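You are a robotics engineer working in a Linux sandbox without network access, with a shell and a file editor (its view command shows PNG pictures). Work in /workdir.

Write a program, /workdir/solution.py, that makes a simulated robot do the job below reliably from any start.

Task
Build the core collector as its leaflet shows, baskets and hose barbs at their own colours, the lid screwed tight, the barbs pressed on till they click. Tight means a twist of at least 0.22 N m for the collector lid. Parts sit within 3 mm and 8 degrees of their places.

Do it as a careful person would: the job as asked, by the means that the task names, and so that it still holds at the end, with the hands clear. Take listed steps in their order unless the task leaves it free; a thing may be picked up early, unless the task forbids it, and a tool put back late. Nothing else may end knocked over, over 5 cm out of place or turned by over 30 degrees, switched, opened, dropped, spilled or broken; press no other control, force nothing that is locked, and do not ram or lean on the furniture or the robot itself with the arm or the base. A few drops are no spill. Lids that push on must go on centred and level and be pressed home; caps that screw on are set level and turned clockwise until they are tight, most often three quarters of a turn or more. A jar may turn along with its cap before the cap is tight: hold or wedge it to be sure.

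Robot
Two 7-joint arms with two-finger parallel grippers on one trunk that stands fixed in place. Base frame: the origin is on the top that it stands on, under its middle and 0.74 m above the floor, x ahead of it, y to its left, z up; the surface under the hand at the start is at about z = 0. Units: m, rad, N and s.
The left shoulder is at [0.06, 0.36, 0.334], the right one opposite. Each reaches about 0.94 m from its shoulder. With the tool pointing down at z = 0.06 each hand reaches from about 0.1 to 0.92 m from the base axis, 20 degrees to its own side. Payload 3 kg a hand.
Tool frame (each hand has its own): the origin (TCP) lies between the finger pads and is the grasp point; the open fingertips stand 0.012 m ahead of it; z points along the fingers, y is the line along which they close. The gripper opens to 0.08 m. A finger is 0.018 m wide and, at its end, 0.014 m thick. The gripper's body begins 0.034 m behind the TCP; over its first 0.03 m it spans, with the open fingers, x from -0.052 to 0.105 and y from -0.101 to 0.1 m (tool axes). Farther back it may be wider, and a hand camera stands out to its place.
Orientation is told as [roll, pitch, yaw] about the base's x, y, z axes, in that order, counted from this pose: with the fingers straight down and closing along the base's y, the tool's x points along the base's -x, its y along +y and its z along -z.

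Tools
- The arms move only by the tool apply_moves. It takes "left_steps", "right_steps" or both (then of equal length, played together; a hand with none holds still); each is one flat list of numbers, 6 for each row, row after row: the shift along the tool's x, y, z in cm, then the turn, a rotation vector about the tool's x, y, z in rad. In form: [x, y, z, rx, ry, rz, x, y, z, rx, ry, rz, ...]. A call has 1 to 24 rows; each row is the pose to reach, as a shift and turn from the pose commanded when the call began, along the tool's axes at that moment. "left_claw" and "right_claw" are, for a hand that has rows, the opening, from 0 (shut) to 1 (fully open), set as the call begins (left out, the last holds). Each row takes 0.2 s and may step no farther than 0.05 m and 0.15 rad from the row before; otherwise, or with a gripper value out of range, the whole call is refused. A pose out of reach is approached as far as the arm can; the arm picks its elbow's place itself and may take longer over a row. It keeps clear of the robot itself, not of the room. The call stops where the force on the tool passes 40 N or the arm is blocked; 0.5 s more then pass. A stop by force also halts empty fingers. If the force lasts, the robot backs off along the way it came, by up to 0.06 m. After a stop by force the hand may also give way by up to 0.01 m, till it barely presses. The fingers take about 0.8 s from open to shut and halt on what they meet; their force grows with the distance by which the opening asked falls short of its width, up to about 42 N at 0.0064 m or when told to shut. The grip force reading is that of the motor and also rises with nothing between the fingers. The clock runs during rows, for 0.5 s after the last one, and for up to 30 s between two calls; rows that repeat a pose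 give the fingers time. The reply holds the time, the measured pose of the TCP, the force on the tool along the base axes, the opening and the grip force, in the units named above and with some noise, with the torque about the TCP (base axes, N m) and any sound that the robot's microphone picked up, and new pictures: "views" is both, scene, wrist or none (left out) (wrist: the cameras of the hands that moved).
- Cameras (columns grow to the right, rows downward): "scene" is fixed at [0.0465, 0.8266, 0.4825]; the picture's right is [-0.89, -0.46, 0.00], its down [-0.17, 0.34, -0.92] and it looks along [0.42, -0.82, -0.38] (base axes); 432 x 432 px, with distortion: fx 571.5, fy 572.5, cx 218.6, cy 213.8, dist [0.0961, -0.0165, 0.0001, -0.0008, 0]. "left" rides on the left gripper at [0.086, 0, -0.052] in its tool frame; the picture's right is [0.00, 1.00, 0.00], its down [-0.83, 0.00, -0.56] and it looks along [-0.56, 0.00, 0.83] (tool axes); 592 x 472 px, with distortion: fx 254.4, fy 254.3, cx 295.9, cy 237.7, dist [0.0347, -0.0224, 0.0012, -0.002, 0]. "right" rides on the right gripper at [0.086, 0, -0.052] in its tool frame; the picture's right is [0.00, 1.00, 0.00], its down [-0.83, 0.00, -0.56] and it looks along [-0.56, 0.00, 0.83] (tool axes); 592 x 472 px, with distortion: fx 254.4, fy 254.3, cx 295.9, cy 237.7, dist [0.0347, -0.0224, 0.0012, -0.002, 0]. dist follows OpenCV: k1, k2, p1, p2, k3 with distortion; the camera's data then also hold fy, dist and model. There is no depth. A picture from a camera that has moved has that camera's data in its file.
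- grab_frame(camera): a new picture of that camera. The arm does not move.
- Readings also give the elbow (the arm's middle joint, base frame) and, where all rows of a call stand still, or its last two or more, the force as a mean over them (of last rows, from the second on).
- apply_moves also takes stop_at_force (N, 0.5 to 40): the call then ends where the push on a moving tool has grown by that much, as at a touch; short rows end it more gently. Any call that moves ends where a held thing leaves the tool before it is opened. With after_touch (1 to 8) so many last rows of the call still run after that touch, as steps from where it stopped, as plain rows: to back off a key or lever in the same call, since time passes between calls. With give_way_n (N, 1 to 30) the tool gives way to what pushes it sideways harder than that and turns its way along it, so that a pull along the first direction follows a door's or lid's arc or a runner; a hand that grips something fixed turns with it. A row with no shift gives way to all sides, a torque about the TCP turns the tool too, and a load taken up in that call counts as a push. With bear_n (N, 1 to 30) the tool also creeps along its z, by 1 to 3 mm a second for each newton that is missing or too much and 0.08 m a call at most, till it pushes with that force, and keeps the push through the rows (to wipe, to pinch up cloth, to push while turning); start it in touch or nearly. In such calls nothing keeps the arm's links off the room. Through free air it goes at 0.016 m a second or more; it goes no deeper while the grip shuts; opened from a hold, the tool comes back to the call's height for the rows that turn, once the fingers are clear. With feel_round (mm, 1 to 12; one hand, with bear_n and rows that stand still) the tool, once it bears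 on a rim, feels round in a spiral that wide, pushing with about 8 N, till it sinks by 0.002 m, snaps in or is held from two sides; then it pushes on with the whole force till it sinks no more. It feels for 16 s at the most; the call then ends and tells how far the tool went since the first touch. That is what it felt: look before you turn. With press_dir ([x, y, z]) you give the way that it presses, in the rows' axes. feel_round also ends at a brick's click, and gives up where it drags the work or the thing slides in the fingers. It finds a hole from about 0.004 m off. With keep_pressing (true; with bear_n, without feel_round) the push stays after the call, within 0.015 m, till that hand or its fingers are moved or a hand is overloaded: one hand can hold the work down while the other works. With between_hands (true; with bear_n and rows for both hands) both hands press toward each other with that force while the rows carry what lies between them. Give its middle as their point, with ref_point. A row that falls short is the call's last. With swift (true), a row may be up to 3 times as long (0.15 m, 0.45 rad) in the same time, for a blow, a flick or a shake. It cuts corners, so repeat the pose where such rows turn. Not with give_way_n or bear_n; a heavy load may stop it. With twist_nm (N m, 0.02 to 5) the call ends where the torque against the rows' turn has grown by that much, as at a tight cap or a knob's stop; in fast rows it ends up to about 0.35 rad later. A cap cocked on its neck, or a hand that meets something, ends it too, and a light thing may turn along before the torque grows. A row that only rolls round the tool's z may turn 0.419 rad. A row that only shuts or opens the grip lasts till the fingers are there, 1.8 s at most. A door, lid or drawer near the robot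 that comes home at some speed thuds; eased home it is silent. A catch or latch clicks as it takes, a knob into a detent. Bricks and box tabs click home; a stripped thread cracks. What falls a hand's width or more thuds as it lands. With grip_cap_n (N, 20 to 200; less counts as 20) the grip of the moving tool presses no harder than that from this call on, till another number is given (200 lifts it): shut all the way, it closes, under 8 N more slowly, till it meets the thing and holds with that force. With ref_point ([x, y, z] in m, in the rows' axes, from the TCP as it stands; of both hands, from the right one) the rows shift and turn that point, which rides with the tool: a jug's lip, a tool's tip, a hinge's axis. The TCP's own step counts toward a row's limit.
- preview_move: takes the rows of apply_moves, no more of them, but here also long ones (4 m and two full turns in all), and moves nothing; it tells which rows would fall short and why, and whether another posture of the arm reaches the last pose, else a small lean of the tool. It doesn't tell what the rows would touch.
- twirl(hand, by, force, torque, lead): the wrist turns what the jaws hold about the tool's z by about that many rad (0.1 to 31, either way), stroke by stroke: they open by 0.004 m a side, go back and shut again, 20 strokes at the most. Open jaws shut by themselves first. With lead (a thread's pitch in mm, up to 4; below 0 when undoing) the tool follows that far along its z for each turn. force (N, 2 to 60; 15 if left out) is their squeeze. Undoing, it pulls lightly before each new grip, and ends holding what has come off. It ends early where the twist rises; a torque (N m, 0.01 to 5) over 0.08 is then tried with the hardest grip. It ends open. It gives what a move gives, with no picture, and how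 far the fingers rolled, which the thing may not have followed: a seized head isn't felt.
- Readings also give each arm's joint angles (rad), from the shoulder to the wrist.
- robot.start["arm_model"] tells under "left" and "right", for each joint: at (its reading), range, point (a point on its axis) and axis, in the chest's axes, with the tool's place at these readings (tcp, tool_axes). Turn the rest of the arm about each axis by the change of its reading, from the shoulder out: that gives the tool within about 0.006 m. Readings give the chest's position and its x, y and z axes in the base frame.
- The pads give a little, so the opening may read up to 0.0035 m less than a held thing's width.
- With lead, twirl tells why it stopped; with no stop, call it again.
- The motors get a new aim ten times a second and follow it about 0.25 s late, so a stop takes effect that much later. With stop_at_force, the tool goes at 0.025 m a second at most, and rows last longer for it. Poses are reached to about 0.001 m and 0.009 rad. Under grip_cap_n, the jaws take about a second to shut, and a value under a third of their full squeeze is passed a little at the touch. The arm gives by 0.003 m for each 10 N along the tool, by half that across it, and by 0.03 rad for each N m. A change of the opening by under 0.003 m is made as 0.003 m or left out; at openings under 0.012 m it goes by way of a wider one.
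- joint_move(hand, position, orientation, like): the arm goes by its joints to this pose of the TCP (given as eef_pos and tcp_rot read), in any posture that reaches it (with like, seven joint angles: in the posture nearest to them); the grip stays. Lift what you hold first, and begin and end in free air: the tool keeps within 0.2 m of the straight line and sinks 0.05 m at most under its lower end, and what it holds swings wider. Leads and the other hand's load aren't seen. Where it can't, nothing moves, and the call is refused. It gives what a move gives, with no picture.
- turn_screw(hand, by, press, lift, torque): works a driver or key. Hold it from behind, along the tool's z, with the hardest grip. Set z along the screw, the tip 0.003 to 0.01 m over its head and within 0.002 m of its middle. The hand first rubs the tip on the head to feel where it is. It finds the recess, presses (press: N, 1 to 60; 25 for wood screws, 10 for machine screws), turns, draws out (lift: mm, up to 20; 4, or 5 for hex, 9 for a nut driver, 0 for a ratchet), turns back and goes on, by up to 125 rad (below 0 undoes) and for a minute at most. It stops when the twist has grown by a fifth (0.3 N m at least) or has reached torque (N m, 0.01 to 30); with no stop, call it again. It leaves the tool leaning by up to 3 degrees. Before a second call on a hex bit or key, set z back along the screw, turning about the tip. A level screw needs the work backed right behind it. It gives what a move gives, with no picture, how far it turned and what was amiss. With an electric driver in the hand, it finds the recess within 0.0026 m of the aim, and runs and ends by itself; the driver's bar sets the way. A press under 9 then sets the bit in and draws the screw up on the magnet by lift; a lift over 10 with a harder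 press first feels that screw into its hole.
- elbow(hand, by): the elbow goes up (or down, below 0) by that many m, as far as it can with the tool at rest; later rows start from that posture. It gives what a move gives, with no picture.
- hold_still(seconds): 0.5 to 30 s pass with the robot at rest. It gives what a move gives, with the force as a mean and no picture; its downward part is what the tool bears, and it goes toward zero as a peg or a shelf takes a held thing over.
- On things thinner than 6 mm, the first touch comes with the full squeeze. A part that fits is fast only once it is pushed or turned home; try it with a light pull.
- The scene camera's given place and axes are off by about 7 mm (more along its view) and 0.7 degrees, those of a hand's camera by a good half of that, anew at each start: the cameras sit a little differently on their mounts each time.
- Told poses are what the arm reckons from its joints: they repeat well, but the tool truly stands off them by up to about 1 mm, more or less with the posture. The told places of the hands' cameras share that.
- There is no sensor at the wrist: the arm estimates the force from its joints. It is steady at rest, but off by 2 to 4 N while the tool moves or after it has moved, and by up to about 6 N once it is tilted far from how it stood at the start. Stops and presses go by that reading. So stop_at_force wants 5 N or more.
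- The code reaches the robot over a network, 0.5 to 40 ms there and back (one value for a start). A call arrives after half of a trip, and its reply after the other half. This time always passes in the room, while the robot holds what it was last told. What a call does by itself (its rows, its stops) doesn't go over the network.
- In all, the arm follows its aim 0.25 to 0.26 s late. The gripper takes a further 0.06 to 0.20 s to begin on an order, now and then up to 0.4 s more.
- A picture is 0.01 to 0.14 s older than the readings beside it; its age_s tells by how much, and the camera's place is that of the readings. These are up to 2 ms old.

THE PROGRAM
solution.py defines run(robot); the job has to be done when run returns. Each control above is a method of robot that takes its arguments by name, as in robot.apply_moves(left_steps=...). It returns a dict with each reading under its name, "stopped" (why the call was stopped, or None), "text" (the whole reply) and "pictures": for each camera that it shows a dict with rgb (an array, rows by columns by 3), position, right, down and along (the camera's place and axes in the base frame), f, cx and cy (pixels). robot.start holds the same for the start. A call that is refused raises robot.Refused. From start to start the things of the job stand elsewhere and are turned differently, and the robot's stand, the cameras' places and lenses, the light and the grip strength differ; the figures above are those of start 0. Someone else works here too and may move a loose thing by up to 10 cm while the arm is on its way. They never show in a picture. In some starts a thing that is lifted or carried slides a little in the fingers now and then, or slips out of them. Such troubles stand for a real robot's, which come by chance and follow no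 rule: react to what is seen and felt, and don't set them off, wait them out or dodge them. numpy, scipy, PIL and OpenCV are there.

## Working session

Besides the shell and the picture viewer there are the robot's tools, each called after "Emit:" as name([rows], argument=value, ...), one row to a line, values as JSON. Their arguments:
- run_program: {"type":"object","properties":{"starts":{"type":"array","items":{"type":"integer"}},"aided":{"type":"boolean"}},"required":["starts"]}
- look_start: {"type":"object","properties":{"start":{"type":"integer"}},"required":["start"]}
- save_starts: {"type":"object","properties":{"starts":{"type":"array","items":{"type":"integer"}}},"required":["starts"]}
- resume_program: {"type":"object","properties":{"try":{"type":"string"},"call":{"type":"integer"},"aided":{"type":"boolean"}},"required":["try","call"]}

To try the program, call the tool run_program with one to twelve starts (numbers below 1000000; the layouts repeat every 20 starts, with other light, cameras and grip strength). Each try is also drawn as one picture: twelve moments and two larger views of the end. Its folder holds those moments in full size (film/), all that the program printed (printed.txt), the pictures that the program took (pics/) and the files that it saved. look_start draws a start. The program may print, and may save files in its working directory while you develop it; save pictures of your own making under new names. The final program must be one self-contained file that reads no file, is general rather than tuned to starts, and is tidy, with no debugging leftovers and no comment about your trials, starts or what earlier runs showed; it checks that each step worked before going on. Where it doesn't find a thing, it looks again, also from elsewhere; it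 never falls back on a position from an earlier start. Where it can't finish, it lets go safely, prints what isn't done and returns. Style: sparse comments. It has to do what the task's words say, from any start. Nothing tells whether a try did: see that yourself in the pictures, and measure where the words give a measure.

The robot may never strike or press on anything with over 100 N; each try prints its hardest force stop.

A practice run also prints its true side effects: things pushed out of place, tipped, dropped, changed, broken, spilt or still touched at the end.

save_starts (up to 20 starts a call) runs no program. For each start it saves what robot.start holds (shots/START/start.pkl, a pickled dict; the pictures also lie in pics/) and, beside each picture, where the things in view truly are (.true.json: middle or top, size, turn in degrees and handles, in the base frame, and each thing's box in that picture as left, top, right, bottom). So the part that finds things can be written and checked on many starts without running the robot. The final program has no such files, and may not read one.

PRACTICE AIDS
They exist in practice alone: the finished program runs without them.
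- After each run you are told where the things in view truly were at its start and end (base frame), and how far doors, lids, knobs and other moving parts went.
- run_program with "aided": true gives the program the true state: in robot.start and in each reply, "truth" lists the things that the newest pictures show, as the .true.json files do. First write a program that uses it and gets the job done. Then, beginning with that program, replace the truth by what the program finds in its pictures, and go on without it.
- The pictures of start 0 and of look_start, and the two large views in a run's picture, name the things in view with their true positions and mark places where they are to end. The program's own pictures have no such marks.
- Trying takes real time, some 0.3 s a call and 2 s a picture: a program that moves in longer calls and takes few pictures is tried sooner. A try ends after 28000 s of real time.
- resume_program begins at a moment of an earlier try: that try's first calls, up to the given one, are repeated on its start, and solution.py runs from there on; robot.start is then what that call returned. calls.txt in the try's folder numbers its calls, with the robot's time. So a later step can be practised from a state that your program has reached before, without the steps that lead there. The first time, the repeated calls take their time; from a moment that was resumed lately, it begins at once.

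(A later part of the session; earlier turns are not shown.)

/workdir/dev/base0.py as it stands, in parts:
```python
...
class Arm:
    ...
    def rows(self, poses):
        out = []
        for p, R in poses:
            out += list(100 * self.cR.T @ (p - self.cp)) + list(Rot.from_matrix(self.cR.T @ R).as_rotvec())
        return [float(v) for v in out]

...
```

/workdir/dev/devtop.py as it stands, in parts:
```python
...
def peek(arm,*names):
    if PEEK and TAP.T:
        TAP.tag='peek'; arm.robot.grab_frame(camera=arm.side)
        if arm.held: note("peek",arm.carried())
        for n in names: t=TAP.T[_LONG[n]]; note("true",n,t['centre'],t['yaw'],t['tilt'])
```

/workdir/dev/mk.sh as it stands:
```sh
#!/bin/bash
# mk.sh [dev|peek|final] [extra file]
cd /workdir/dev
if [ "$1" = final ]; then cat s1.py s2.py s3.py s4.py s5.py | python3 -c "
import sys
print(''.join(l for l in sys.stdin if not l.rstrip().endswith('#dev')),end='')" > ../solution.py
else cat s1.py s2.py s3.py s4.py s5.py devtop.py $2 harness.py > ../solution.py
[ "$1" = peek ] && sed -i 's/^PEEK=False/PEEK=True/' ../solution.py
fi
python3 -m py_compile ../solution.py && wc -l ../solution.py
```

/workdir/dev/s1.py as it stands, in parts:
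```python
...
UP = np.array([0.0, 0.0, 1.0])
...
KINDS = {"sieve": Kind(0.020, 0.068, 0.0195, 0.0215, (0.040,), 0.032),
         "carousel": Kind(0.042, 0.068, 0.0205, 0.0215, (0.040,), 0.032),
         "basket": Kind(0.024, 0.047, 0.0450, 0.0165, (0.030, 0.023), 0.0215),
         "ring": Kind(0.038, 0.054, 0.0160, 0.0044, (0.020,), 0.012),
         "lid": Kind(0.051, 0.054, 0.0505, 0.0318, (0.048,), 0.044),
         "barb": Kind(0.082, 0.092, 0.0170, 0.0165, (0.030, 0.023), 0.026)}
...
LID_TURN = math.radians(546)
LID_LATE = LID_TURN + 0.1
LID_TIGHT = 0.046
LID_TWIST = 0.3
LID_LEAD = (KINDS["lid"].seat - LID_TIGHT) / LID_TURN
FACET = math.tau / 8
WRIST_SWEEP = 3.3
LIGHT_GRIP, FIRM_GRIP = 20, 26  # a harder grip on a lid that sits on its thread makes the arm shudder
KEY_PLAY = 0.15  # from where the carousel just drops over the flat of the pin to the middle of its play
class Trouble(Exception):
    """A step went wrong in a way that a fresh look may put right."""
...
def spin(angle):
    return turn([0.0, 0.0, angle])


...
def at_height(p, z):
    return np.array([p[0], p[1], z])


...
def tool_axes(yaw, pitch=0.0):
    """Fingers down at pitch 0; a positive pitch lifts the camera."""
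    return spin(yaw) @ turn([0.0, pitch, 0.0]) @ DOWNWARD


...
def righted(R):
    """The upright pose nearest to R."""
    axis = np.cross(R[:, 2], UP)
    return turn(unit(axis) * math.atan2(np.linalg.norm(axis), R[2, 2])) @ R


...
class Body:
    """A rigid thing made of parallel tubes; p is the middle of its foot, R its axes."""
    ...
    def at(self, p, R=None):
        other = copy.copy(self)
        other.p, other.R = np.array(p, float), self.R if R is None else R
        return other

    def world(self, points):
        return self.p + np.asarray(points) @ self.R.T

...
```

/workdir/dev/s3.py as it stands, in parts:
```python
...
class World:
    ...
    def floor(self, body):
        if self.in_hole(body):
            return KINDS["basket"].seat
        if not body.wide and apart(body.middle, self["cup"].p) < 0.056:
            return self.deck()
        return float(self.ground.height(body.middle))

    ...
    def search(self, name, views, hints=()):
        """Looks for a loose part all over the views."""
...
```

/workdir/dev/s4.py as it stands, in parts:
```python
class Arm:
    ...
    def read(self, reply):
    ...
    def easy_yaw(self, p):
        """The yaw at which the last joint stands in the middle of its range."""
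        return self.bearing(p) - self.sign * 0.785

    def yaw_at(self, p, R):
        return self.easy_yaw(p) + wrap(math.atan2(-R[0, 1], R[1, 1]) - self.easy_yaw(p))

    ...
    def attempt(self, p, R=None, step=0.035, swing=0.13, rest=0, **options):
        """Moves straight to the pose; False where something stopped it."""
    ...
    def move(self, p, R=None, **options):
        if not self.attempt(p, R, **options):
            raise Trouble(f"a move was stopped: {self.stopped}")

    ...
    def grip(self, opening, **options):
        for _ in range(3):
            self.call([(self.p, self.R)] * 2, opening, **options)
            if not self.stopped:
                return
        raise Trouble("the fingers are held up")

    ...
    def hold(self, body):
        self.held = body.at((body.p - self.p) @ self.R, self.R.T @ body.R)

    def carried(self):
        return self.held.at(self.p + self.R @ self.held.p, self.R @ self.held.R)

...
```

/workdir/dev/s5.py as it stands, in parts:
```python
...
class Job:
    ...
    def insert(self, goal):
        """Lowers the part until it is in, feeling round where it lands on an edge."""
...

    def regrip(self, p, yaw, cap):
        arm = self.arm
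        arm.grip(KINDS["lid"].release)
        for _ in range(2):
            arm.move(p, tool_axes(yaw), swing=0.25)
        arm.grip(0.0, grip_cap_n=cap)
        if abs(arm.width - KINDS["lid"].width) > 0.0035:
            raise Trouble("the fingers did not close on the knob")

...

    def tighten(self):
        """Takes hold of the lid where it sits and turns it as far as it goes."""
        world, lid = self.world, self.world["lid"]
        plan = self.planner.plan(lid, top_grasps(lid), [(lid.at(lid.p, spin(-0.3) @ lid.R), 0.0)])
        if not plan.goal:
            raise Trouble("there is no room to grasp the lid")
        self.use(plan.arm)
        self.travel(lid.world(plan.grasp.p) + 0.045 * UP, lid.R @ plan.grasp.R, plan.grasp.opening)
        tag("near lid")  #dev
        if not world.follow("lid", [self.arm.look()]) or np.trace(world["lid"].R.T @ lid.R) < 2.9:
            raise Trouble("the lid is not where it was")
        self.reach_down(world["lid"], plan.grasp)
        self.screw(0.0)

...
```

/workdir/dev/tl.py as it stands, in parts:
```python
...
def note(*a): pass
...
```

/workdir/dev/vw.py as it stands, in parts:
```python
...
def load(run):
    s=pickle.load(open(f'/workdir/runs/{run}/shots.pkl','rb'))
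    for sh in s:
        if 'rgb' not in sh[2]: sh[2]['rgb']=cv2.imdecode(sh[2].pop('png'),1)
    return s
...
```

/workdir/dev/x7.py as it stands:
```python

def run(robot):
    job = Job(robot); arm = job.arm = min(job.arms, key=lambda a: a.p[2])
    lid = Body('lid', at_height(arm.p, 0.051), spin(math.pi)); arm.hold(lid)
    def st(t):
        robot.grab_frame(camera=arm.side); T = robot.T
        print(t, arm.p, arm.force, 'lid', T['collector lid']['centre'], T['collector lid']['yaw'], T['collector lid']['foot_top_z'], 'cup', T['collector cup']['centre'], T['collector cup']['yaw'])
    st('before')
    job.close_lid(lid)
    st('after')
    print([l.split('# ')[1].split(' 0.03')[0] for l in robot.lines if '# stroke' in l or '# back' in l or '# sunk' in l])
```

```bash
cd /workdir/dev; grep -n "LID_TIGHT\|LID_LEAD" s?.py; sed -n '/    def seat(/,/    def at_rest/p' s3.py | head -90
```

```text
s1.py:54:LID_TIGHT = 0.046
s1.py:56:LID_LEAD = (KINDS["lid"].seat - LID_TIGHT) / LID_TURN
s3.py:299:        seat = seat.at(at_height(seat.p, LID_TIGHT if name == "lid" else seat.p[2]), righted(self[name].R))
s5.py:329:            self.regrip(at_height(arm.p, max(top - LID_LEAD * turned, LID_TIGHT + KINDS["lid"].hold)), yaw,
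s5.py:332:            free = arm.attempt(arm.p - LID_LEAD * stroke * UP, spin(-stroke) @ arm.R,
s5.py:339:            self.world.bodies["lid"] = lid.at(at_height(lid.p, LID_TIGHT), spin(-turned) @ righted(lid.R))
s5.py:355:            arm.move(arm.p + LID_LEAD * stroke * UP, spin(stroke) @ arm.R)
    def seat(self, name):
        part = Body(name)
        p = self["cup"].p
        if part.kind == "basket":
            p = self["carousel"].world(hole_at(part.colour))
        elif part.kind == "barb":
            p = self["lid"].world([0.0, PORTS[part.colour], 0.035])
        return part.at(at_height(p, KINDS[part.kind].seat))

    def deck(self):
        """Height of the topmost plate of the collector."""
        return max(self[name].p[2] + self[name].tubes[0].top for name in self.built if name in DECKS)

    def holes(self):
        built = "carousel" in self.built
        return [at_height(self["carousel"].world(hole_at(c)), KINDS["basket"].seat) for c in HOLES if built]

    def in_hole(self, body):
        return body.kind == "basket" and not body.fallen and any(apart(p, body.middle) < 0.005 for p in self.holes())

    def floor(self, body):
        if self.in_hole(body):
            return KINDS["basket"].seat
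        if not body.wide and apart(body.middle, self["cup"].p) < 0.056:
            return self.deck()
        return float(self.ground.height(body.middle))

    def at_rest(self, body):
```

```bash
cd /workdir/dev; sed -n '/    def follow(/,/    def find_cup/p' s3.py | head -60; sed -n 292,316p s3.py
```

```text
    def follow(self, name, views):
        """Refits a part of the collector, which may have been moved, and shifts the rest with it."""
        old = self[name]
        found = self.slide(old, views, 0.003)
        if self.score(found, views) < FOUND:
            guesses = [guess for view in views for guess in round_guesses(old, view, old.p[2])]
            fits = [self.slide(guess, views, 0.005) for guess in guesses if apart(guess.p, old.p) < 0.125]
            found = max([found, *fits], key=lambda f: self.score(f, views))
        note("follow", found.body, round(found.support, 2), round(found.seen, 2))  #dev
        if self.score(found, views) < FOUND:
            return False
        self.bodies.update({n: self[n].at(self[n].p + found.body.p - old.p) for n in self.built})
        self.bodies[name] = found.body
        return True

    def sits(self, name, views):
        """Whether close views show the part in its place; None where they show too little of it."""
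        seat = self.seat(name)
        seat = seat.at(at_height(seat.p, LID_TIGHT if name == "lid" else seat.p[2]), righted(self[name].R))
        if seat.kind == "sieve":
            self.bodies[name] = seat
            return all(pierced(view, seat) for view in views)
        turns = [seat.R] + [round_guesses(seat, view, seat.p[2])[0].R for view in views if seat.kind in KEYED]
        sink = 0.0005 if seat.kind == "basket" else 0.002
        found = max((self.slide(seat.at(seat.p, R), views, 0.002, sink, lean, (9, 6, 4, 3, 2, 2))
                     for R in turns for lean in ((0.1,) if seat.wide else (0.0, 0.1))),
                    key=lambda f: f.support - 0.2 * (not seat.wide and f.body.tilt > 0.01))
        off = found.body.middle - seat.middle
        note("sits", found.body, off * 1e3, round(found.support, 2), round(found.seen, 2))  #dev
        if found.seen < 0.2:
            return None
        level = found.body.tilt < (0.05 if seat.wide else 0.1)
        good = bool(found.support > FOUND and np.linalg.norm(off) < 0.0028 and level)
        if found.support > FOUND:
            self.bodies[name] = seat.at(seat.p, righted(found.body.R)) if good and seat.wide else found.body
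        return good
        self.bodies.update({n: self[n].at(self[n].p + found.body.p - old.p) for n in self.built})
        self.bodies[name] = found.body
        return True

    def sits(self, name, views):
        """Whether close views show the part in its place; None where they show too little of it."""
        seat = self.seat(name)
        seat = seat.at(at_height(seat.p, LID_TIGHT if name == "lid" else seat.p[2]), righted(self[name].R))
        if seat.kind == "sieve":
            self.bodies[name] = seat
            return all(pierced(view, seat) for view in views)
        turns = [seat.R] + [round_guesses(seat, view, seat.p[2])[0].R for view in views if seat.kind in KEYED]
        sink = 0.0005 if seat.kind == "basket" else 0.002
        found = max((self.slide(seat.at(seat.p, R), views, 0.002, sink, lean, (9, 6, 4, 3, 2, 2))
                     for R in turns for lean in ((0.1,) if seat.wide else (0.0, 0.1))),
                    key=lambda f: f.support - 0.2 * (not seat.wide and f.body.tilt > 0.01))
        off = found.body.middle - seat.middle
        note("sits", found.body, off * 1e3, round(found.support, 2), round(found.seen, 2))  #dev
        if found.seen < 0.2:
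            return None
        level = found.body.tilt < (0.05 if seat.wide else 0.1)
        good = bool(found.support > FOUND and np.linalg.norm(off) < 0.0028 and level)
        if found.support > FOUND:
            self.bodies[name] = seat.at(seat.p, righted(found.body.R)) if good and seat.wide else found.body
        return good
```

```bash
cd /workdir/dev; python3 - <<'EOF'
s=open('s5.py').read()
def rep(a,b):
    global s
    assert s.count(a)==1,(s.count(a),a)
    s=s.replace(a,b)
i=s.index('    def regrip(self'); j=s.index('    def tighten(self):')
s=s[:i]+'''    def stroke(self, yaw, angle, cap, **options):
        """Takes the lid's knob at this yaw and turns it clockwise; gives whether it went freely, and how far."""
        arm, lid = self.arm, self.world["lid"]
        p = at_height(arm.p, lid.p[2] + KNOB_HOLD)
        arm.grip(KINDS["lid"].release)
        for _ in range(2):
            arm.move(p, tool_axes(yaw), swing=0.25)
        arm.grip(0.0, grip_cap_n=cap)
        if abs(arm.width - KINDS["lid"].width) > 0.0035:
            raise Trouble("the fingers did not close on the knob")
        free = arm.attempt(arm.p - LID_LEAD * angle * UP, spin(-angle) @ arm.R, **options)
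        angle = yaw - arm.yaw_at(arm.p, arm.R)
        z = np.clip(lid.p[2] - LID_LEAD * angle, LID_TIGHT, KINDS["lid"].seat)
        self.world.bodies["lid"] = lid.at(at_height(lid.p, z), spin(-angle) @ righted(lid.R))
        return free, angle

    def screw(self, due, limit=math.inf):
        """Turns the lid briskly by the angle that is due, then slowly on until it has twice stopped the wrist.

        A stop before that angle is believed only when it has come four times. A lid that is still loose at the
        limit is unscrewed again, and False is given.
        """
        arm, turned, stops, brisk = self.arm, 0.0, 0, due
        low = arm.easy_yaw(arm.p) - WRIST_PLAY
        while stops < (2 if turned >= due else 4):
            if turned > LID_TURN + 4:
                raise Trouble("the lid does not get tight")
            yaw, slow = arm.yaw_at(arm.p, arm.R), turned > brisk - 0.1
            if yaw < low + 0.8:
                yaw += FACET * math.floor((low + WRIST_SWEEP - yaw) / FACET)
            angle = 0.7 if stops else min(0.7, limit - turned) if slow else min(yaw - low, brisk - turned)
            free, angle = self.stroke(yaw, angle, FIRM_GRIP if slow else LIGHT_GRIP,
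                                      swing=0.03 if slow else 0.13, twist_nm=LID_TWIST)
            turned += angle
            stops = 0 if free or not slow else 1 if angle > 0.2 else stops + 1
            if free or angle < 0.2:
                brisk = due if free else 0.0
            note("stroke", round(math.degrees(turned)), free, stops, arm.force, arm.width); peek(arm, "lid", "cup")  #dev
            if free and turned > limit - 0.04:
                self.unscrew(turned + 0.3)
                return False
        arm.grip(KINDS["lid"].release, grip_cap_n=200)
        arm.move(arm.p + 0.035 * UP, step=0.006)
        return True

    def unscrew(self, due):
        """Turns the loose lid back off its thread and keeps hold of it."""
        arm, low = self.arm, self.arm.easy_yaw(self.arm.p) - WRIST_PLAY
        while due > 0.05:
            yaw = low + (arm.yaw_at(arm.p, arm.R) - low) % FACET
            free, angle = self.stroke(yaw, -min(due, low + WRIST_SWEEP - yaw), LIGHT_GRIP)
            if not free:
                raise Trouble("it does not turn back")
            due += angle
            note("back", round(math.degrees(due)), arm.force); peek(arm, "lid", "cup")  #dev
        arm.hold(self.world.bodies.pop("lid"))

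    def close_lid(self, goal):
        """Screws the lid on, anew where the thread has caught so late that the ports would end askew."""
        for limit in (LID_LATE, LID_LATE, math.inf):
            lid, self.arm.held = self.arm.carried(), None
            self.world.bodies["lid"] = lid.at(at_height(lid.p, KINDS["lid"].seat))
            if self.screw(LID_TURN - 0.4, limit):
                return
            print("lid: its thread caught late, so it is set on again.")
            self.insert(goal)

'''+s[j:]
open('s5.py','w').write(s)
s=open('s1.py').read()
rep('''WRIST_SWEEP = 3.3
''','''WRIST_PLAY, WRIST_SWEEP = 1.6, 3.3  # how far clockwise from its middle the wrist goes, and its longest stroke
KNOB_HOLD = 0.052  # a lower grip would let the fingertips drag the lid back between strokes
''')
open('s1.py','w').write(s)
EOF
./mk.sh peek x7.py
```

```text
1668 ../solution.py
```

Emit:
resume_program(try="025_start5", call=539, aided=true)

```text
start 5: the program ran to its end; ended at 1074 s after 158 calls; force stops 0; side effects: none; picture: runs/061_start5/film.png
truly, at the start (base frame, m): sieve disc middle [0.238, 0.277, 0.019], turned 31.0 degrees; basket carousel middle [0.392, 0.252, 0.02], turned -87.0 degrees; red core basket middle [0.39, 0.03, 0.031], turned -90.0 degrees; orange core basket middle [0.328, 0.161, 0.031], turned -102.0 degrees; yellow core basket middle [0.341, -0.069, 0.031], turned -178.0 degrees; green core basket middle [0.39, 0.11, 0.031], turned -90.0 degrees; blue core basket middle [0.303, -0.042, 0.031], turned -86.0 degrees; purple core basket middle [0.39, 0.07, 0.031], turned -90.0 degrees; seal ring middle [0.265, -0.155, 0.012], turned -90.0 degrees; collector lid middle [0.418, -0.175, 0.035], turned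 100.0 degrees; vacuum hose barb middle [0.435, 0.109, 0.017], turned 163.0 degrees; probe hose barb middle [0.442, -0.007, 0.017], turned -34.0 degrees; core collector leaflet middle [0.62, 0.05, 0.133], turned -90.0 degrees; yellow sorting bin middle [0.6, 0.445, 0.028], turned -90.0 degrees; grey sorting bin middle [0.6, -0.345, 0.028], turned -90.0 degrees; core collector board middle [0.345, 0.05, 0.009], turned -90.0 degrees
truly, at the end (base frame, m): sieve disc middle [0.263, 0.057, 0.031], turned 33.0 degrees; basket carousel middle [0.263, 0.056, 0.054], turned -95.0 degrees; red core basket middle [0.26, 0.021, 0.047], turned 87.0 degrees; orange core basket middle [0.292, 0.036, 0.047], turned -107.0 degrees; yellow core basket middle [0.295, 0.072, 0.047], turned 177.0 degrees; green core basket middle [0.266, 0.092, 0.047], turned -95.0 degrees; blue core basket middle [0.233, 0.078, 0.047], turned -57.0 degrees; purple core basket middle [0.23, 0.041, 0.047], turned -140.0 degrees; seal ring middle [0.264, 0.056, 0.042], turned -78.0 degrees; collector lid middle [0.263, 0.056, 0.073], turned -91.0 degrees; vacuum hose barb middle [0.435, 0.107, 0.016], turned -107.0 degrees; probe hose barb middle [0.441, -0.009, 0.016], turned -123.0 degrees; collector cup middle [0.263, 0.056, 0.038], turned -95.0 degrees; core collector board middle [0.345, 0.05, 0.009], turned -90.0 degrees; core collector leaflet middle [0.62, 0.05, 0.133], turned -90.0 degrees
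before [0.269  0.0513 0.1015] [-2.2  2.  -0.6] lid [0.269, 0.051, 0.078] 96.0 [0.051, 0.105] cup [0.268, 0.052, 0.038] -89.0
lid: its thread caught late, so it is set on again.
lid: its thread caught late, so it is set on again.
after [0.2628 0.0562 0.1341] [-1.3  0.5  0.7] lid [0.263, 0.056, 0.073] -91.0 [0.046, 0.1] cup [0.263, 0.056, 0.038] -95.0
['stroke 131 True 0 [-3.8,3.2,3.2]', 'stroke 311 True 0 [4.8,2.7,7.6]', 'stroke 491 True 0 [-3.7,1.2,1.9]', 'stroke 523 True 0 [0.3,-0.3,0.9]', 'stroke 552 True 0 [1.6,-1.5,0.5]', 'back 408 [2.8,-1.0,-1.3]', 'back 229 [-7.5,-2.1,3.7]', 'back 48 [3.2,8.5,1.2]', 'back 0 [-6.6,10.1,16.6]', 'sunk lid(268.2,52.2,50.8 t1 y180 |e 1.4,-1.0,-0.2 T0 Y-175) [-2.6,3.3,4.8]', 'stroke 176 True 0 [-9.5,4.5,6.2]', 'stroke 356 True 0 [3.2,-1.0,2.0]', 'stroke 523 True 0 [-4.4,0.5,3.5]', 'stroke 552 True 0 [2.0,1.9,-0.1]', 'back 409 [-0.3,2.6,-0.7]', 'back 229 [-3.8,-1.3,-3.3]', 'back 49 [8.3,0.9,-1.5]', 'back -1 [-1.7,0.9,0.5]', 'sunk lid(268.9,51.2,50.5 t0 y-180 |e 5.8,-4.8,-0.5 T1 Y-174) [0.2,-0.4,-0.4]', 'stroke 176 True 0 [-6.9,2.9,3.4]', 'stroke 356 True 0 [7.7,-2.4,0.0]', 'stroke 524 True 0 [-6.9,0.9,4.0]', 'stroke 546 False 1 [1.9,0.5,1.3]', 'stroke 547 False 2 [1.7,-1.5,2.1]']
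```

Emit:
resume_program(try="049_start26220", call=332, aided=true)

```text
start 26220: the program ran to its end; ended at 559 s after 42 calls; force stops 0; side effects: none; picture: runs/062_start26220/film.png
truly, at the start (base frame, m): sieve disc middle [0.255, 0.175, 0.019], turned 149.0 degrees; basket carousel middle [0.42, 0.304, 0.018], turned -71.0 degrees; red core basket middle [0.39, -0.02, 0.031], turned -90.0 degrees; orange core basket middle [0.43, 0.125, 0.031], turned -114.0 degrees; yellow core basket middle [0.347, -0.115, 0.031], turned -74.0 degrees; green core basket middle [0.39, 0.06, 0.031], turned -90.0 degrees; blue core basket middle [0.39, -0.06, 0.031], turned -90.0 degrees; purple core basket middle [0.39, 0.02, 0.031], turned -90.0 degrees; seal ring middle [0.265, -0.205, 0.012], turned -90.0 degrees; collector lid middle [0.434, -0.242, 0.035], turned -94.0 degrees; vacuum hose barb middle [0.455, 0.057, 0.017], turned 159.0 degrees; probe hose barb middle [0.466, -0.05, 0.017], turned -19.0 degrees; yellow sorting bin middle [0.6, 0.395, 0.028], turned -90.0 degrees; core collector leaflet middle [0.62, 0.0, 0.133], turned -90.0 degrees; grey sorting bin middle [0.6, -0.395, 0.028], turned -90.0 degrees; blue sorting bin middle [0.6, 0.55, 0.028], turned -90.0 degrees
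truly, at the end (base frame, m): sieve disc middle [0.27, 0.001, 0.031], turned 149.0 degrees; basket carousel middle [0.27, 0.0, 0.054], turned -91.0 degrees; red core basket middle [0.27, -0.036, 0.047], turned -90.0 degrees; orange core basket middle [0.301, -0.018, 0.047], turned -116.0 degrees; yellow core basket middle [0.302, 0.018, 0.047], turned -74.0 degrees; blue core basket middle [0.239, 0.018, 0.047], turned -90.0 degrees; purple core basket middle [0.239, -0.017, 0.047], turned -135.0 degrees; seal ring middle [0.27, 0.0, 0.042], turned -90.0 degrees; collector lid middle [0.27, 0.0, 0.073], turned -104.0 degrees; vacuum hose barb middle [0.454, 0.055, 0.016], turned -113.0 degrees; probe hose barb middle [0.465, -0.052, 0.016], turned -108.0 degrees; collector cup middle [0.27, 0.0, 0.038], turned -90.0 degrees; core collector board middle [0.345, 0.0, 0.009], turned -90.0 degrees; core collector leaflet middle [0.62, 0.0, 0.133], turned -90.0 degrees; blue sorting bin middle [0.6, 0.55, 0.028], turned -90.0 degrees
before [0.2703 0.0005 0.1021] [ 1.1 -1.9 -1.8] lid [0.27, 0.0, 0.078] 96.0 [0.05, 0.106] cup [0.27, 0.0, 0.038] -90.0
after [0.2707 0.0017 0.1334] [-0.7  1.3 -0.3] lid [0.27, 0.0, 0.073] -104.0 [0.046, 0.1] cup [0.27, 0.0, 0.038] -90.0
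['stroke 106 True 0 [0.4,-0.1,0.7]', 'stroke 286 True 0 [4.9,4.7,2.1]', 'stroke 466 True 0 [-9.5,-2.3,4.5]', 'stroke 524 True 0 [-0.2,1.5,0.5]', 'stroke 551 False 1 [0.1,0.6,-0.8]', 'stroke 561 False 2 [-1.4,-0.8,0.9]']
```

```bash
cd /workdir/dev; cat > lidlog.py <<'EOF'
import re,sys
L=open(f'/workdir/runs/{sys.argv[1]}/log.txt').read().splitlines()
for l in L:
    m=re.match(r'(\d+) t(\S+) apply_moves (\w)\w+ rows(\d+) (\{.*?\}) p(\[.*?\]) r(\[.*?\]) F(\[.*?\]) M(\[.*?\]) w(\S+) g(\S+) q(.*)',l)
    if m:
        p=[round(x*1e3,1) for x in eval(m[6])]; o=eval(m[5]); k='stroke' if 'twist_nm' in o else 'sink' if 'stop_at_force' in o else 'grip' if any('claw' in a for a in o) else 'move'
        last=f"{m[1]} {k}{m[4]} {p} y{eval(m[7])[2]:.2f} {m[8].replace(' ','')}"
        if k=='sink': print(last)
    elif '# stroke' in l or '# back' in l: print(last,'#',' '.join(l.split()[1:3]),end=' ')
    elif '# true lid' in l: print(l.strip()[7:],end=' ')
    elif '# true cup' in l: print(l.strip()[7:])
    elif '# sunk' in l or '# entry' in l or '# peek' in l: print(l.strip())
    elif 'stopped in' in l and 'torque' not in l: print('  >',re.search(r'stopped in (row \d+).*?: (.{0,30})',l).groups())
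EOF
python3 lidlog.py 061_start5
```

```text
6 stroke18 [267.8, 51.6, 101.9] y2.92 [-3.8,3.2,3.2] # stroke 131 lid [0.268,0.052,0.077] -35.0 0 cup [0.268,0.052,0.038] -89.0 0
13 stroke1 [268.6, 51.1, 100.3] y2.92 [4.8,2.7,7.6] # stroke 311 lid [0.268,0.051,0.075] 145.0 0 cup [0.268,0.051,0.038] -89.0 0
20 stroke1 [267.8, 51.8, 98.5] y2.92 [-3.7,1.2,1.9] # stroke 491 lid [0.268,0.051,0.074] -35.0 0 cup [0.268,0.051,0.038] -89.0 0
26 stroke5 [268.3, 51.3, 97.7] y-0.79 [0.3,-0.3,0.9] # stroke 523 lid [0.268,0.051,0.073] -68.0 0 cup [0.268,0.051,0.038] -89.0 0
32 stroke17 [268.4, 51.3, 97.4] y-1.29 [1.6,-1.5,0.5] # stroke 552 lid [0.268,0.051,0.073] -96.0 0 cup [0.268,0.051,0.038] -89.0 0
38 move22 [268.7, 51.4, 98.9] y-0.05 [2.8,-1.0,-1.3] # back 408 lid [0.268,0.051,0.074] 64.0 0 cup [0.268,0.051,0.038] -89.0 0
45 move2 [268.0, 51.4, 101.2] y-0.06 [-7.5,-2.1,3.7] # back 229 lid [0.268,0.051,0.076] -116.0 0 cup [0.268,0.051,0.038] -89.0 0
52 move1 [267.5, 52.7, 102.1] y-0.05 [3.2,8.5,1.2] # back 48 lid [0.267,0.053,0.077] 64.0 0 cup [0.267,0.053,0.038] -87.0 0
58 move7 [267.7, 52.8, 102.9] y-2.34 [-6.6,10.1,16.6] # back 0 lid [0.267,0.052,0.078] 113.0 0 cup [0.267,0.053,0.038] -87.0 0
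60 sink5 [268.6, 52.5, 112.7] y-2.65 [-0.7,0.5,0.4]
61 sink2 [268.1, 54.0, 109.4] y-2.65 [1.1,-0.1,-0.7]
62 sink1 [267.4, 52.5, 108.3] y-2.65 [-0.1,-0.9,-0.7]
# entry lid(267.8,50.8,56.4 t0 y180 |e 1.0,-1.3,0.4 T0 Y-175) aim [269.0,51.3,51.0]
# peek lid(267.8,50.8,56.4 t0 y180 |e 1.0,-1.3,0.4 T0 Y-175)
64 sink5 [267.7, 53.6, 102.7] y-2.65 [-2.0,2.3,2.7]
  > ('row 5', 'the force on the tool changed ')
65 sink1 [267.7, 53.6, 102.7] y-2.65 [-2.6,3.3,4.8]
  > ('row 1', 'the force on the tool changed ')
# sunk lid(268.2,52.2,50.8 t1 y180 |e 1.4,-1.0,-0.2 T0 Y-175) [-2.6,3.3,4.8]
# peek lid(268.2,52.2,50.8 t1 y180 |e 1.4,-1.0,-0.2 T0 Y-175)
71 stroke24 [266.4, 54.2, 101.4] y2.92 [-9.5,4.5,6.2] # stroke 176 lid [0.267,0.054,0.076] -80.0 0 cup [0.267,0.054,0.038] -87.0 0
78 stroke1 [265.5, 54.6, 99.1] y2.92 [3.2,-1.0,2.0] # stroke 356 lid [0.265,0.055,0.075] 100.0 0 cup [0.265,0.055,0.038] -89.0 0
84 stroke23 [264.2, 54.8, 98.4] y3.13 [-4.4,0.5,3.5] # stroke 523 lid [0.265,0.055,0.073] -68.0 0 cup [0.265,0.055,0.038] -89.0 0
90 stroke17 [264.2, 55.1, 96.6] y-1.30 [2.0,1.9,-0.1] # stroke 552 lid [0.264,0.055,0.073] -97.0 0 cup [0.264,0.055,0.038] -100.0 0
96 move22 [263.8, 55.8, 98.5] y-0.07 [-0.3,2.6,-0.7] # back 409 lid [0.263,0.056,0.074] 64.0 0 cup [0.263,0.056,0.038] -95.0 0
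103 move1 [262.4, 55.6, 101.5] y-0.07 [-3.8,-1.3,-3.3] # back 229 lid [0.263,0.056,0.076] -116.0 0 cup [0.263,0.056,0.038] -95.0 0
110 move1 [263.3, 55.9, 103.1] y-0.06 [8.3,0.9,-1.5] # back 49 lid [0.263,0.056,0.077] 64.0 0 cup [0.263,0.056,0.038] -95.0 0
116 move7 [262.7, 56.1, 103.5] y-2.34 [-1.7,0.9,0.5] # back -1 lid [0.263,0.056,0.078] 113.0 0 cup [0.263,0.056,0.038] -95.0 0
118 sink5 [264.7, 57.1, 112.4] y-2.66 [0.7,-0.2,0.0]
119 sink1 [264.8, 57.0, 110.3] y-2.65 [2.6,-0.1,0.8]
120 sink1 [265.4, 56.2, 109.1] y-2.65 [2.2,-0.2,0.0]
# entry lid(269.7,50.9,56.6 t0 y-180 |e 4.6,-5.1,-0.4 T0 Y-174) aim [269.0,51.3,51.0]
# peek lid(269.7,50.9,56.6 t0 y-180 |e 4.6,-5.1,-0.4 T0 Y-174)
122 sink5 [265.2, 56.1, 105.7] y-2.66 [1.1,-0.3,0.1]
  > ('row 4', 'the force on the tool changed ')
123 sink3 [264.6, 56.6, 103.0] y-2.65 [0.2,-0.4,-0.4]
# sunk lid(268.9,51.2,50.5 t0 y-180 |e 5.8,-4.8,-0.5 T1 Y-174) [0.2,-0.4,-0.4]
# peek lid(268.9,51.2,50.5 t0 y-180 |e 5.8,-4.8,-0.5 T1 Y-174)
129 stroke24 [261.8, 56.1, 101.4] y2.91 [-6.9,2.9,3.4] # stroke 176 lid [0.263,0.056,0.076] -81.0 0 cup [0.263,0.056,0.038] -95.0 0
136 stroke1 [263.5, 55.9, 100.0] y2.92 [7.7,-2.4,0.0] # stroke 356 lid [0.263,0.056,0.075] 100.0 0 cup [0.263,0.056,0.038] -95.0 0
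142 stroke23 [262.0, 56.2, 97.9] y3.13 [-6.9,0.9,4.0] # stroke 524 lid [0.263,0.056,0.073] -68.0 0 cup [0.263,0.056,0.038] -95.0 0
148 stroke24 [262.8, 56.4, 98.8] y-1.18 [1.9,0.5,1.3] # stroke 546 lid [0.263,0.056,0.073] -90.0 0 cup [0.263,0.056,0.038] -95.0 0
154 stroke24 [263.0, 56.2, 99.0] y-1.20 [1.7,-1.5,2.1] # stroke 547 lid [0.263,0.056,0.073] -91.0 0 cup [0.263,0.056,0.038] -95.0 0
```

View /workdir/runs/049_start26220/film.png

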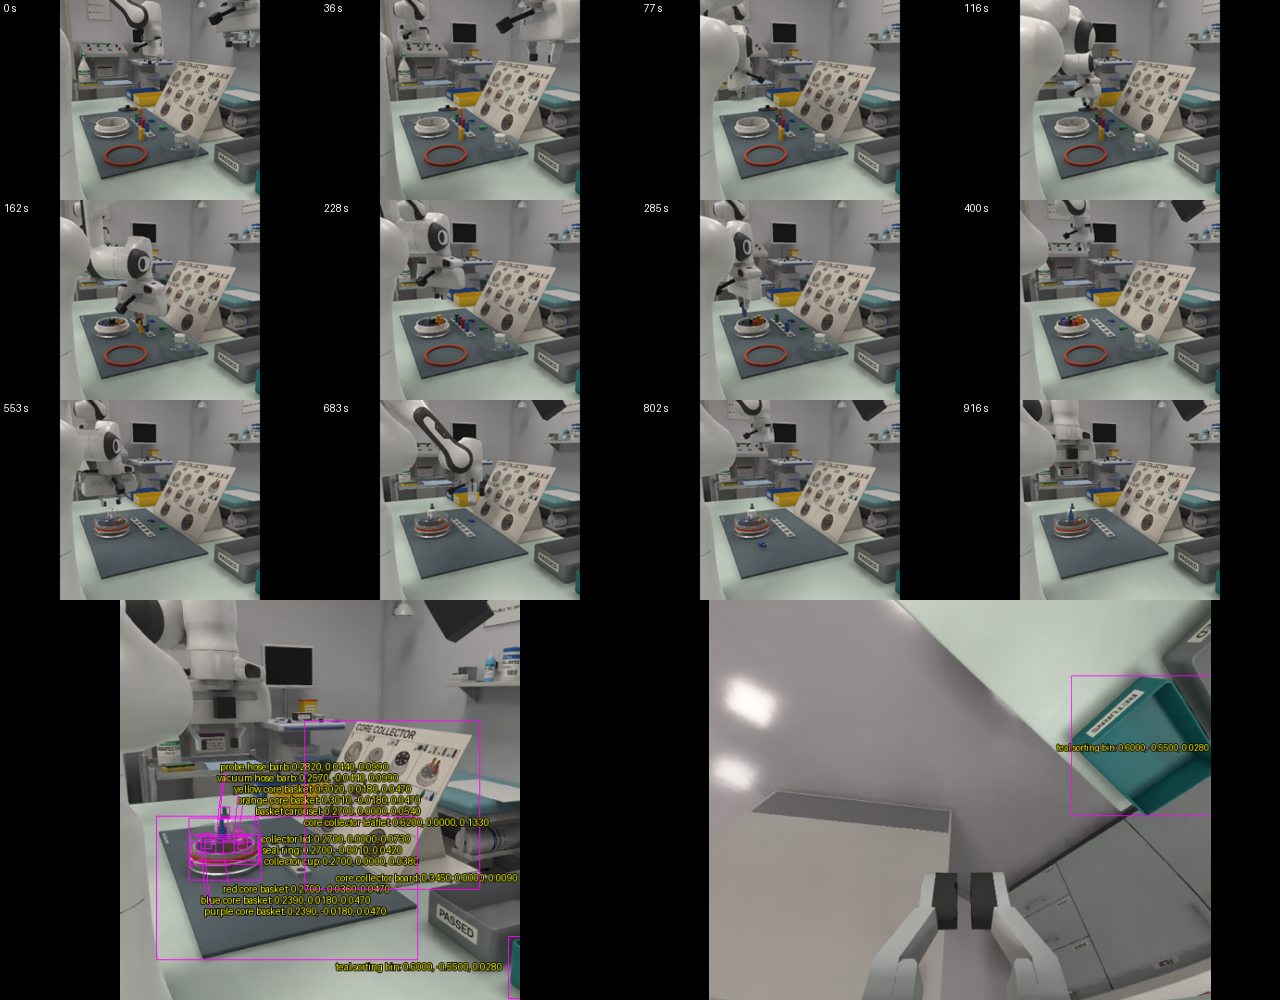

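```bash
cd /workdir; ls runs/049_start26220/film; ls start0 start0/pics; cat runs/049_start26220/printed.txt; ls shots | head -3; python3 - <<'EOF'
import json,glob
f=sorted(glob.glob('/workdir/shots/*/pics/*scene*.true.json'))[0]
d=json.load(open(f)); print(f, type(d))
items=d if isinstance(d,list) else d.get('things',d)
for t in items: print({k:v for k,v in t.items() if k not in ('box','size','foot_top_z')})
EOF
```

```text
00_0s.png
01_36s.png
02_77s.png
03_116s.png
04_162s.png
05_228s.png
06_285s.png
07_400s.png
08_553s.png
09_683s.png
10_802s.png
11_916s.png
start0:
pics

start0/pics:
000_left.json
000_left.png
000_right.json
000_right.png
000_scene.json
000_scene.png
blue barb: the part has slipped out.
The collector is built.
0
1
10
/workdir/shots/0/pics/000_scene.true.json <class 'dict'>
{'name': 'sieve disc', 'centre': [0.255, 0.175, 0.019], 'yaw': 149.0, 'tilt': 0}
{'name': 'basket carousel', 'centre': [0.42, 0.304, 0.018], 'yaw': -71.0, 'tilt': 7}
{'name': 'red core basket', 'centre': [0.39, -0.02, 0.031], 'yaw': -90.0, 'tilt': 0}
{'name': 'orange core basket', 'centre': [0.43, 0.125, 0.031], 'yaw': -114.0, 'tilt': 0}
{'name': 'yellow core basket', 'centre': [0.347, -0.115, 0.031], 'yaw': -74.0, 'tilt': 0}
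{'name': 'green core basket', 'centre': [0.39, 0.06, 0.031], 'yaw': -90.0, 'tilt': 0}
{'name': 'blue core basket', 'centre': [0.39, -0.06, 0.031], 'yaw': -90.0, 'tilt': 0}
{'name': 'purple core basket', 'centre': [0.39, 0.02, 0.031], 'yaw': -90.0, 'tilt': 0}
{'name': 'seal ring', 'centre': [0.265, -0.205, 0.012], 'yaw': -90.0, 'tilt': 0}
{'name': 'collector lid', 'centre': [0.434, -0.242, 0.035], 'yaw': -94.0, 'tilt': 0}
{'name': 'vacuum hose barb', 'centre': [0.455, 0.057, 0.017], 'yaw': 159.0, 'tilt': 90}
{'name': 'probe hose barb', 'centre': [0.466, -0.05, 0.017], 'yaw': -19.0, 'tilt': 90}
{'name': 'core collector leaflet', 'centre': [0.62, 0.0, 0.133], 'yaw': -90.0, 'tilt': 0}
{'name': 'yellow sorting bin', 'centre': [0.6, 0.395, 0.028], 'yaw': -90.0, 'tilt': 0}
{'name': 'grey sorting bin', 'centre': [0.6, -0.395, 0.028], 'yaw': -90.0, 'tilt': 0}
{'name': 'core collector board', 'centre': [0.345, 0.0, 0.009], 'yaw': -90.0, 'tilt': 0}
```

```bash
cd /workdir/dev; mkdir -p bak7; cp s?.py bak7/; cat > x9.py <<'EOF'

PRESS = 0.0
def stroke(self, yaw, angle, cap, **options):
    arm, lid = self.arm, self.world["lid"]
    p = at_height(arm.p, lid.p[2] + KNOB_HOLD)
    arm.grip(KINDS["lid"].release)
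    for _ in range(2):
        arm.move(p, tool_axes(yaw), swing=0.25)
    arm.grip(0.0, grip_cap_n=cap)
    if PRESS: arm.move(arm.p - PRESS * UP)
    f0 = arm.force
    free = arm.attempt(arm.p - LID_LEAD * angle * UP, spin(-angle) @ arm.R, **options)
    angle = yaw - arm.yaw_at(arm.p, arm.R)
    z = np.clip(lid.p[2] - LID_LEAD * angle, LID_TIGHT, KINDS["lid"].seat)
    self.world.bodies["lid"] = lid.at(at_height(lid.p, z), spin(-angle) @ righted(lid.R))
    arm.robot.grab_frame(camera=arm.side); c = arm.robot.T['collector cup']
    print(f"{math.degrees(angle):.0f}{'' if free else '!'} F{f0[2]:.0f}/{np.round(arm.force).astype(int).tolist()} {c['centre'][0]*1e3:.0f},{c['centre'][1]*1e3:.0f},{c['yaw']:.0f}".replace(', ', ','), end=' | ')
    return free, angle
Job.stroke = stroke
def run(robot):
    global PRESS
    job = Job(robot); arm = job.arm = min(job.arms, key=lambda a: a.p[2])
    job.world.bodies['lid'] = Body('lid', at_height(arm.p, 0.051), spin(math.pi))
    back = job.unscrew; job.unscrew = lambda due: None
    low = arm.easy_yaw(arm.p) - WRIST_PLAY
    for PRESS in (0.002, 0.0, 0.002, 0.0):
        print('\nPRESS', PRESS)
        for sense in (1, -1):
            for k in range(4):
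                yaw = arm.yaw_at(arm.p, arm.R)
                yaw = yaw + FACET * math.floor((low + 3.3 - yaw) / FACET) if sense > 0 else low + (yaw - low) % FACET
                if k < 3: job.stroke(yaw, sense * 2.4, LIGHT_GRIP)
                else: job.stroke(yaw if sense < 0 else yaw - 2 * FACET, sense * 0.7, FIRM_GRIP, swing=0.03)
    arm.grip(0.044); arm.move(arm.p + 0.035 * UP)
EOF
./mk.sh dev x9.py
```

```text
1691 ../solution.py
```

Emit:
resume_program(try="025_start5", call=539, aided=true)

```text
start 5: the program ran to its end; ended at 1163 s after 210 calls; force stops 0; side effects: none; picture: runs/063_start5/film.png
truly, at the start (base frame, m): sieve disc middle [0.238, 0.277, 0.019], turned 31.0 degrees; basket carousel middle [0.392, 0.252, 0.02], turned -87.0 degrees; red core basket middle [0.39, 0.03, 0.031], turned -90.0 degrees; orange core basket middle [0.328, 0.161, 0.031], turned -102.0 degrees; yellow core basket middle [0.341, -0.069, 0.031], turned -178.0 degrees; green core basket middle [0.39, 0.11, 0.031], turned -90.0 degrees; blue core basket middle [0.303, -0.042, 0.031], turned -86.0 degrees; purple core basket middle [0.39, 0.07, 0.031], turned -90.0 degrees; seal ring middle [0.265, -0.155, 0.012], turned -90.0 degrees; collector lid middle [0.418, -0.175, 0.035], turned 100.0 degrees; vacuum hose barb middle [0.435, 0.109, 0.017], turned 163.0 degrees; probe hose barb middle [0.442, -0.007, 0.017], turned -34.0 degrees; core collector leaflet middle [0.62, 0.05, 0.133], turned -90.0 degrees; yellow sorting bin middle [0.6, 0.445, 0.028], turned -90.0 degrees; grey sorting bin middle [0.6, -0.345, 0.028], turned -90.0 degrees; core collector board middle [0.345, 0.05, 0.009], turned -90.0 degrees
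truly, at the end (base frame, m): sieve disc middle [0.269, 0.052, 0.031], turned 41.0 degrees; basket carousel middle [0.269, 0.052, 0.054], turned -87.0 degrees; red core basket middle [0.271, 0.016, 0.047], turned 94.0 degrees; orange core basket middle [0.301, 0.036, 0.047], turned -99.0 degrees; yellow core basket middle [0.3, 0.072, 0.047], turned -175.0 degrees; green core basket middle [0.268, 0.087, 0.047], turned -87.0 degrees; blue core basket middle [0.237, 0.069, 0.047], turned -50.0 degrees; purple core basket middle [0.239, 0.032, 0.047], turned -132.0 degrees; seal ring middle [0.27, 0.052, 0.042], turned -71.0 degrees; collector lid middle [0.27, 0.052, 0.078], turned 93.0 degrees; vacuum hose barb middle [0.435, 0.107, 0.016], turned -107.0 degrees; probe hose barb middle [0.442, -0.009, 0.016], turned -123.0 degrees; collector cup middle [0.27, 0.052, 0.038], turned -87.0 degrees; core collector board middle [0.346, 0.049, 0.009], turned -90.0 degrees; core collector leaflet middle [0.62, 0.05, 0.133], turned -90.0 degrees

PRESS 0.002
138 F16/[-5,0,9] 268,52,-89 | 138 F13/[3,3,8] 269,51,-89 | 138 F12/[-2,8,18] 269,51,-89 | 40 F25/[-4,7,19] 269,51,-89 | -137 F13/[-2,1,5] 269,51,-89 | -138 F17/[0,-3,6] 269,51,-89 | -138 F25/[1,4,3] 269,51,-89 | -40 F27/[-4,4,10] 269,50,-89 | 
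PRESS 0.0
138 F1/[-4,-2,2] 269,50,-89 | 138 F1/[-2,2,2] 269,50,-89 | 138 F0/[0,3,4] 269,50,-89 | 40 F3/[-5,5,9] 269,50,-89 | -138 F-0/[-2,-1,0] 269,50,-89 | -138 F1/[0,4,0] 269,51,-89 | -138 F0/[2,-2,-1] 269,51,-89 | -40 F6/[-1,6,0] 269,52,-87 | 
PRESS 0.002
138 F6/[-8,-4,7] 269,52,-87 | 138 F10/[-2,6,14] 269,52,-87 | 138 F6/[-4,3,10] 269,52,-87 | 40 F20/[-3,4,11] 270,52,-87 | -138 F21/[-5,-1,5] 270,51,-87 | -138 F19/[4,0,2] 270,51,-87 | -138 F11/[1,0,3] 270,51,-87 | -41 F26/[3,-1,4] 270,51,-87 | 
PRESS 0.0
138 F0/[-5,0,3] 270,51,-87 | 138 F-0/[-2,2,5] 270,51,-87 | 138 F2/[1,-1,1] 270,51,-87 | 40 F12/[2,-3,0] 270,51,-88 | -137 F4/[-4,0,3] 270,51,-88 | -138 F-0/[4,-3,0] 269,51,-87 | -138 F-1/[-5,-1,0] 270,51,-87 | -40 F2/[1,-1,2] 270,52,-87 |
```

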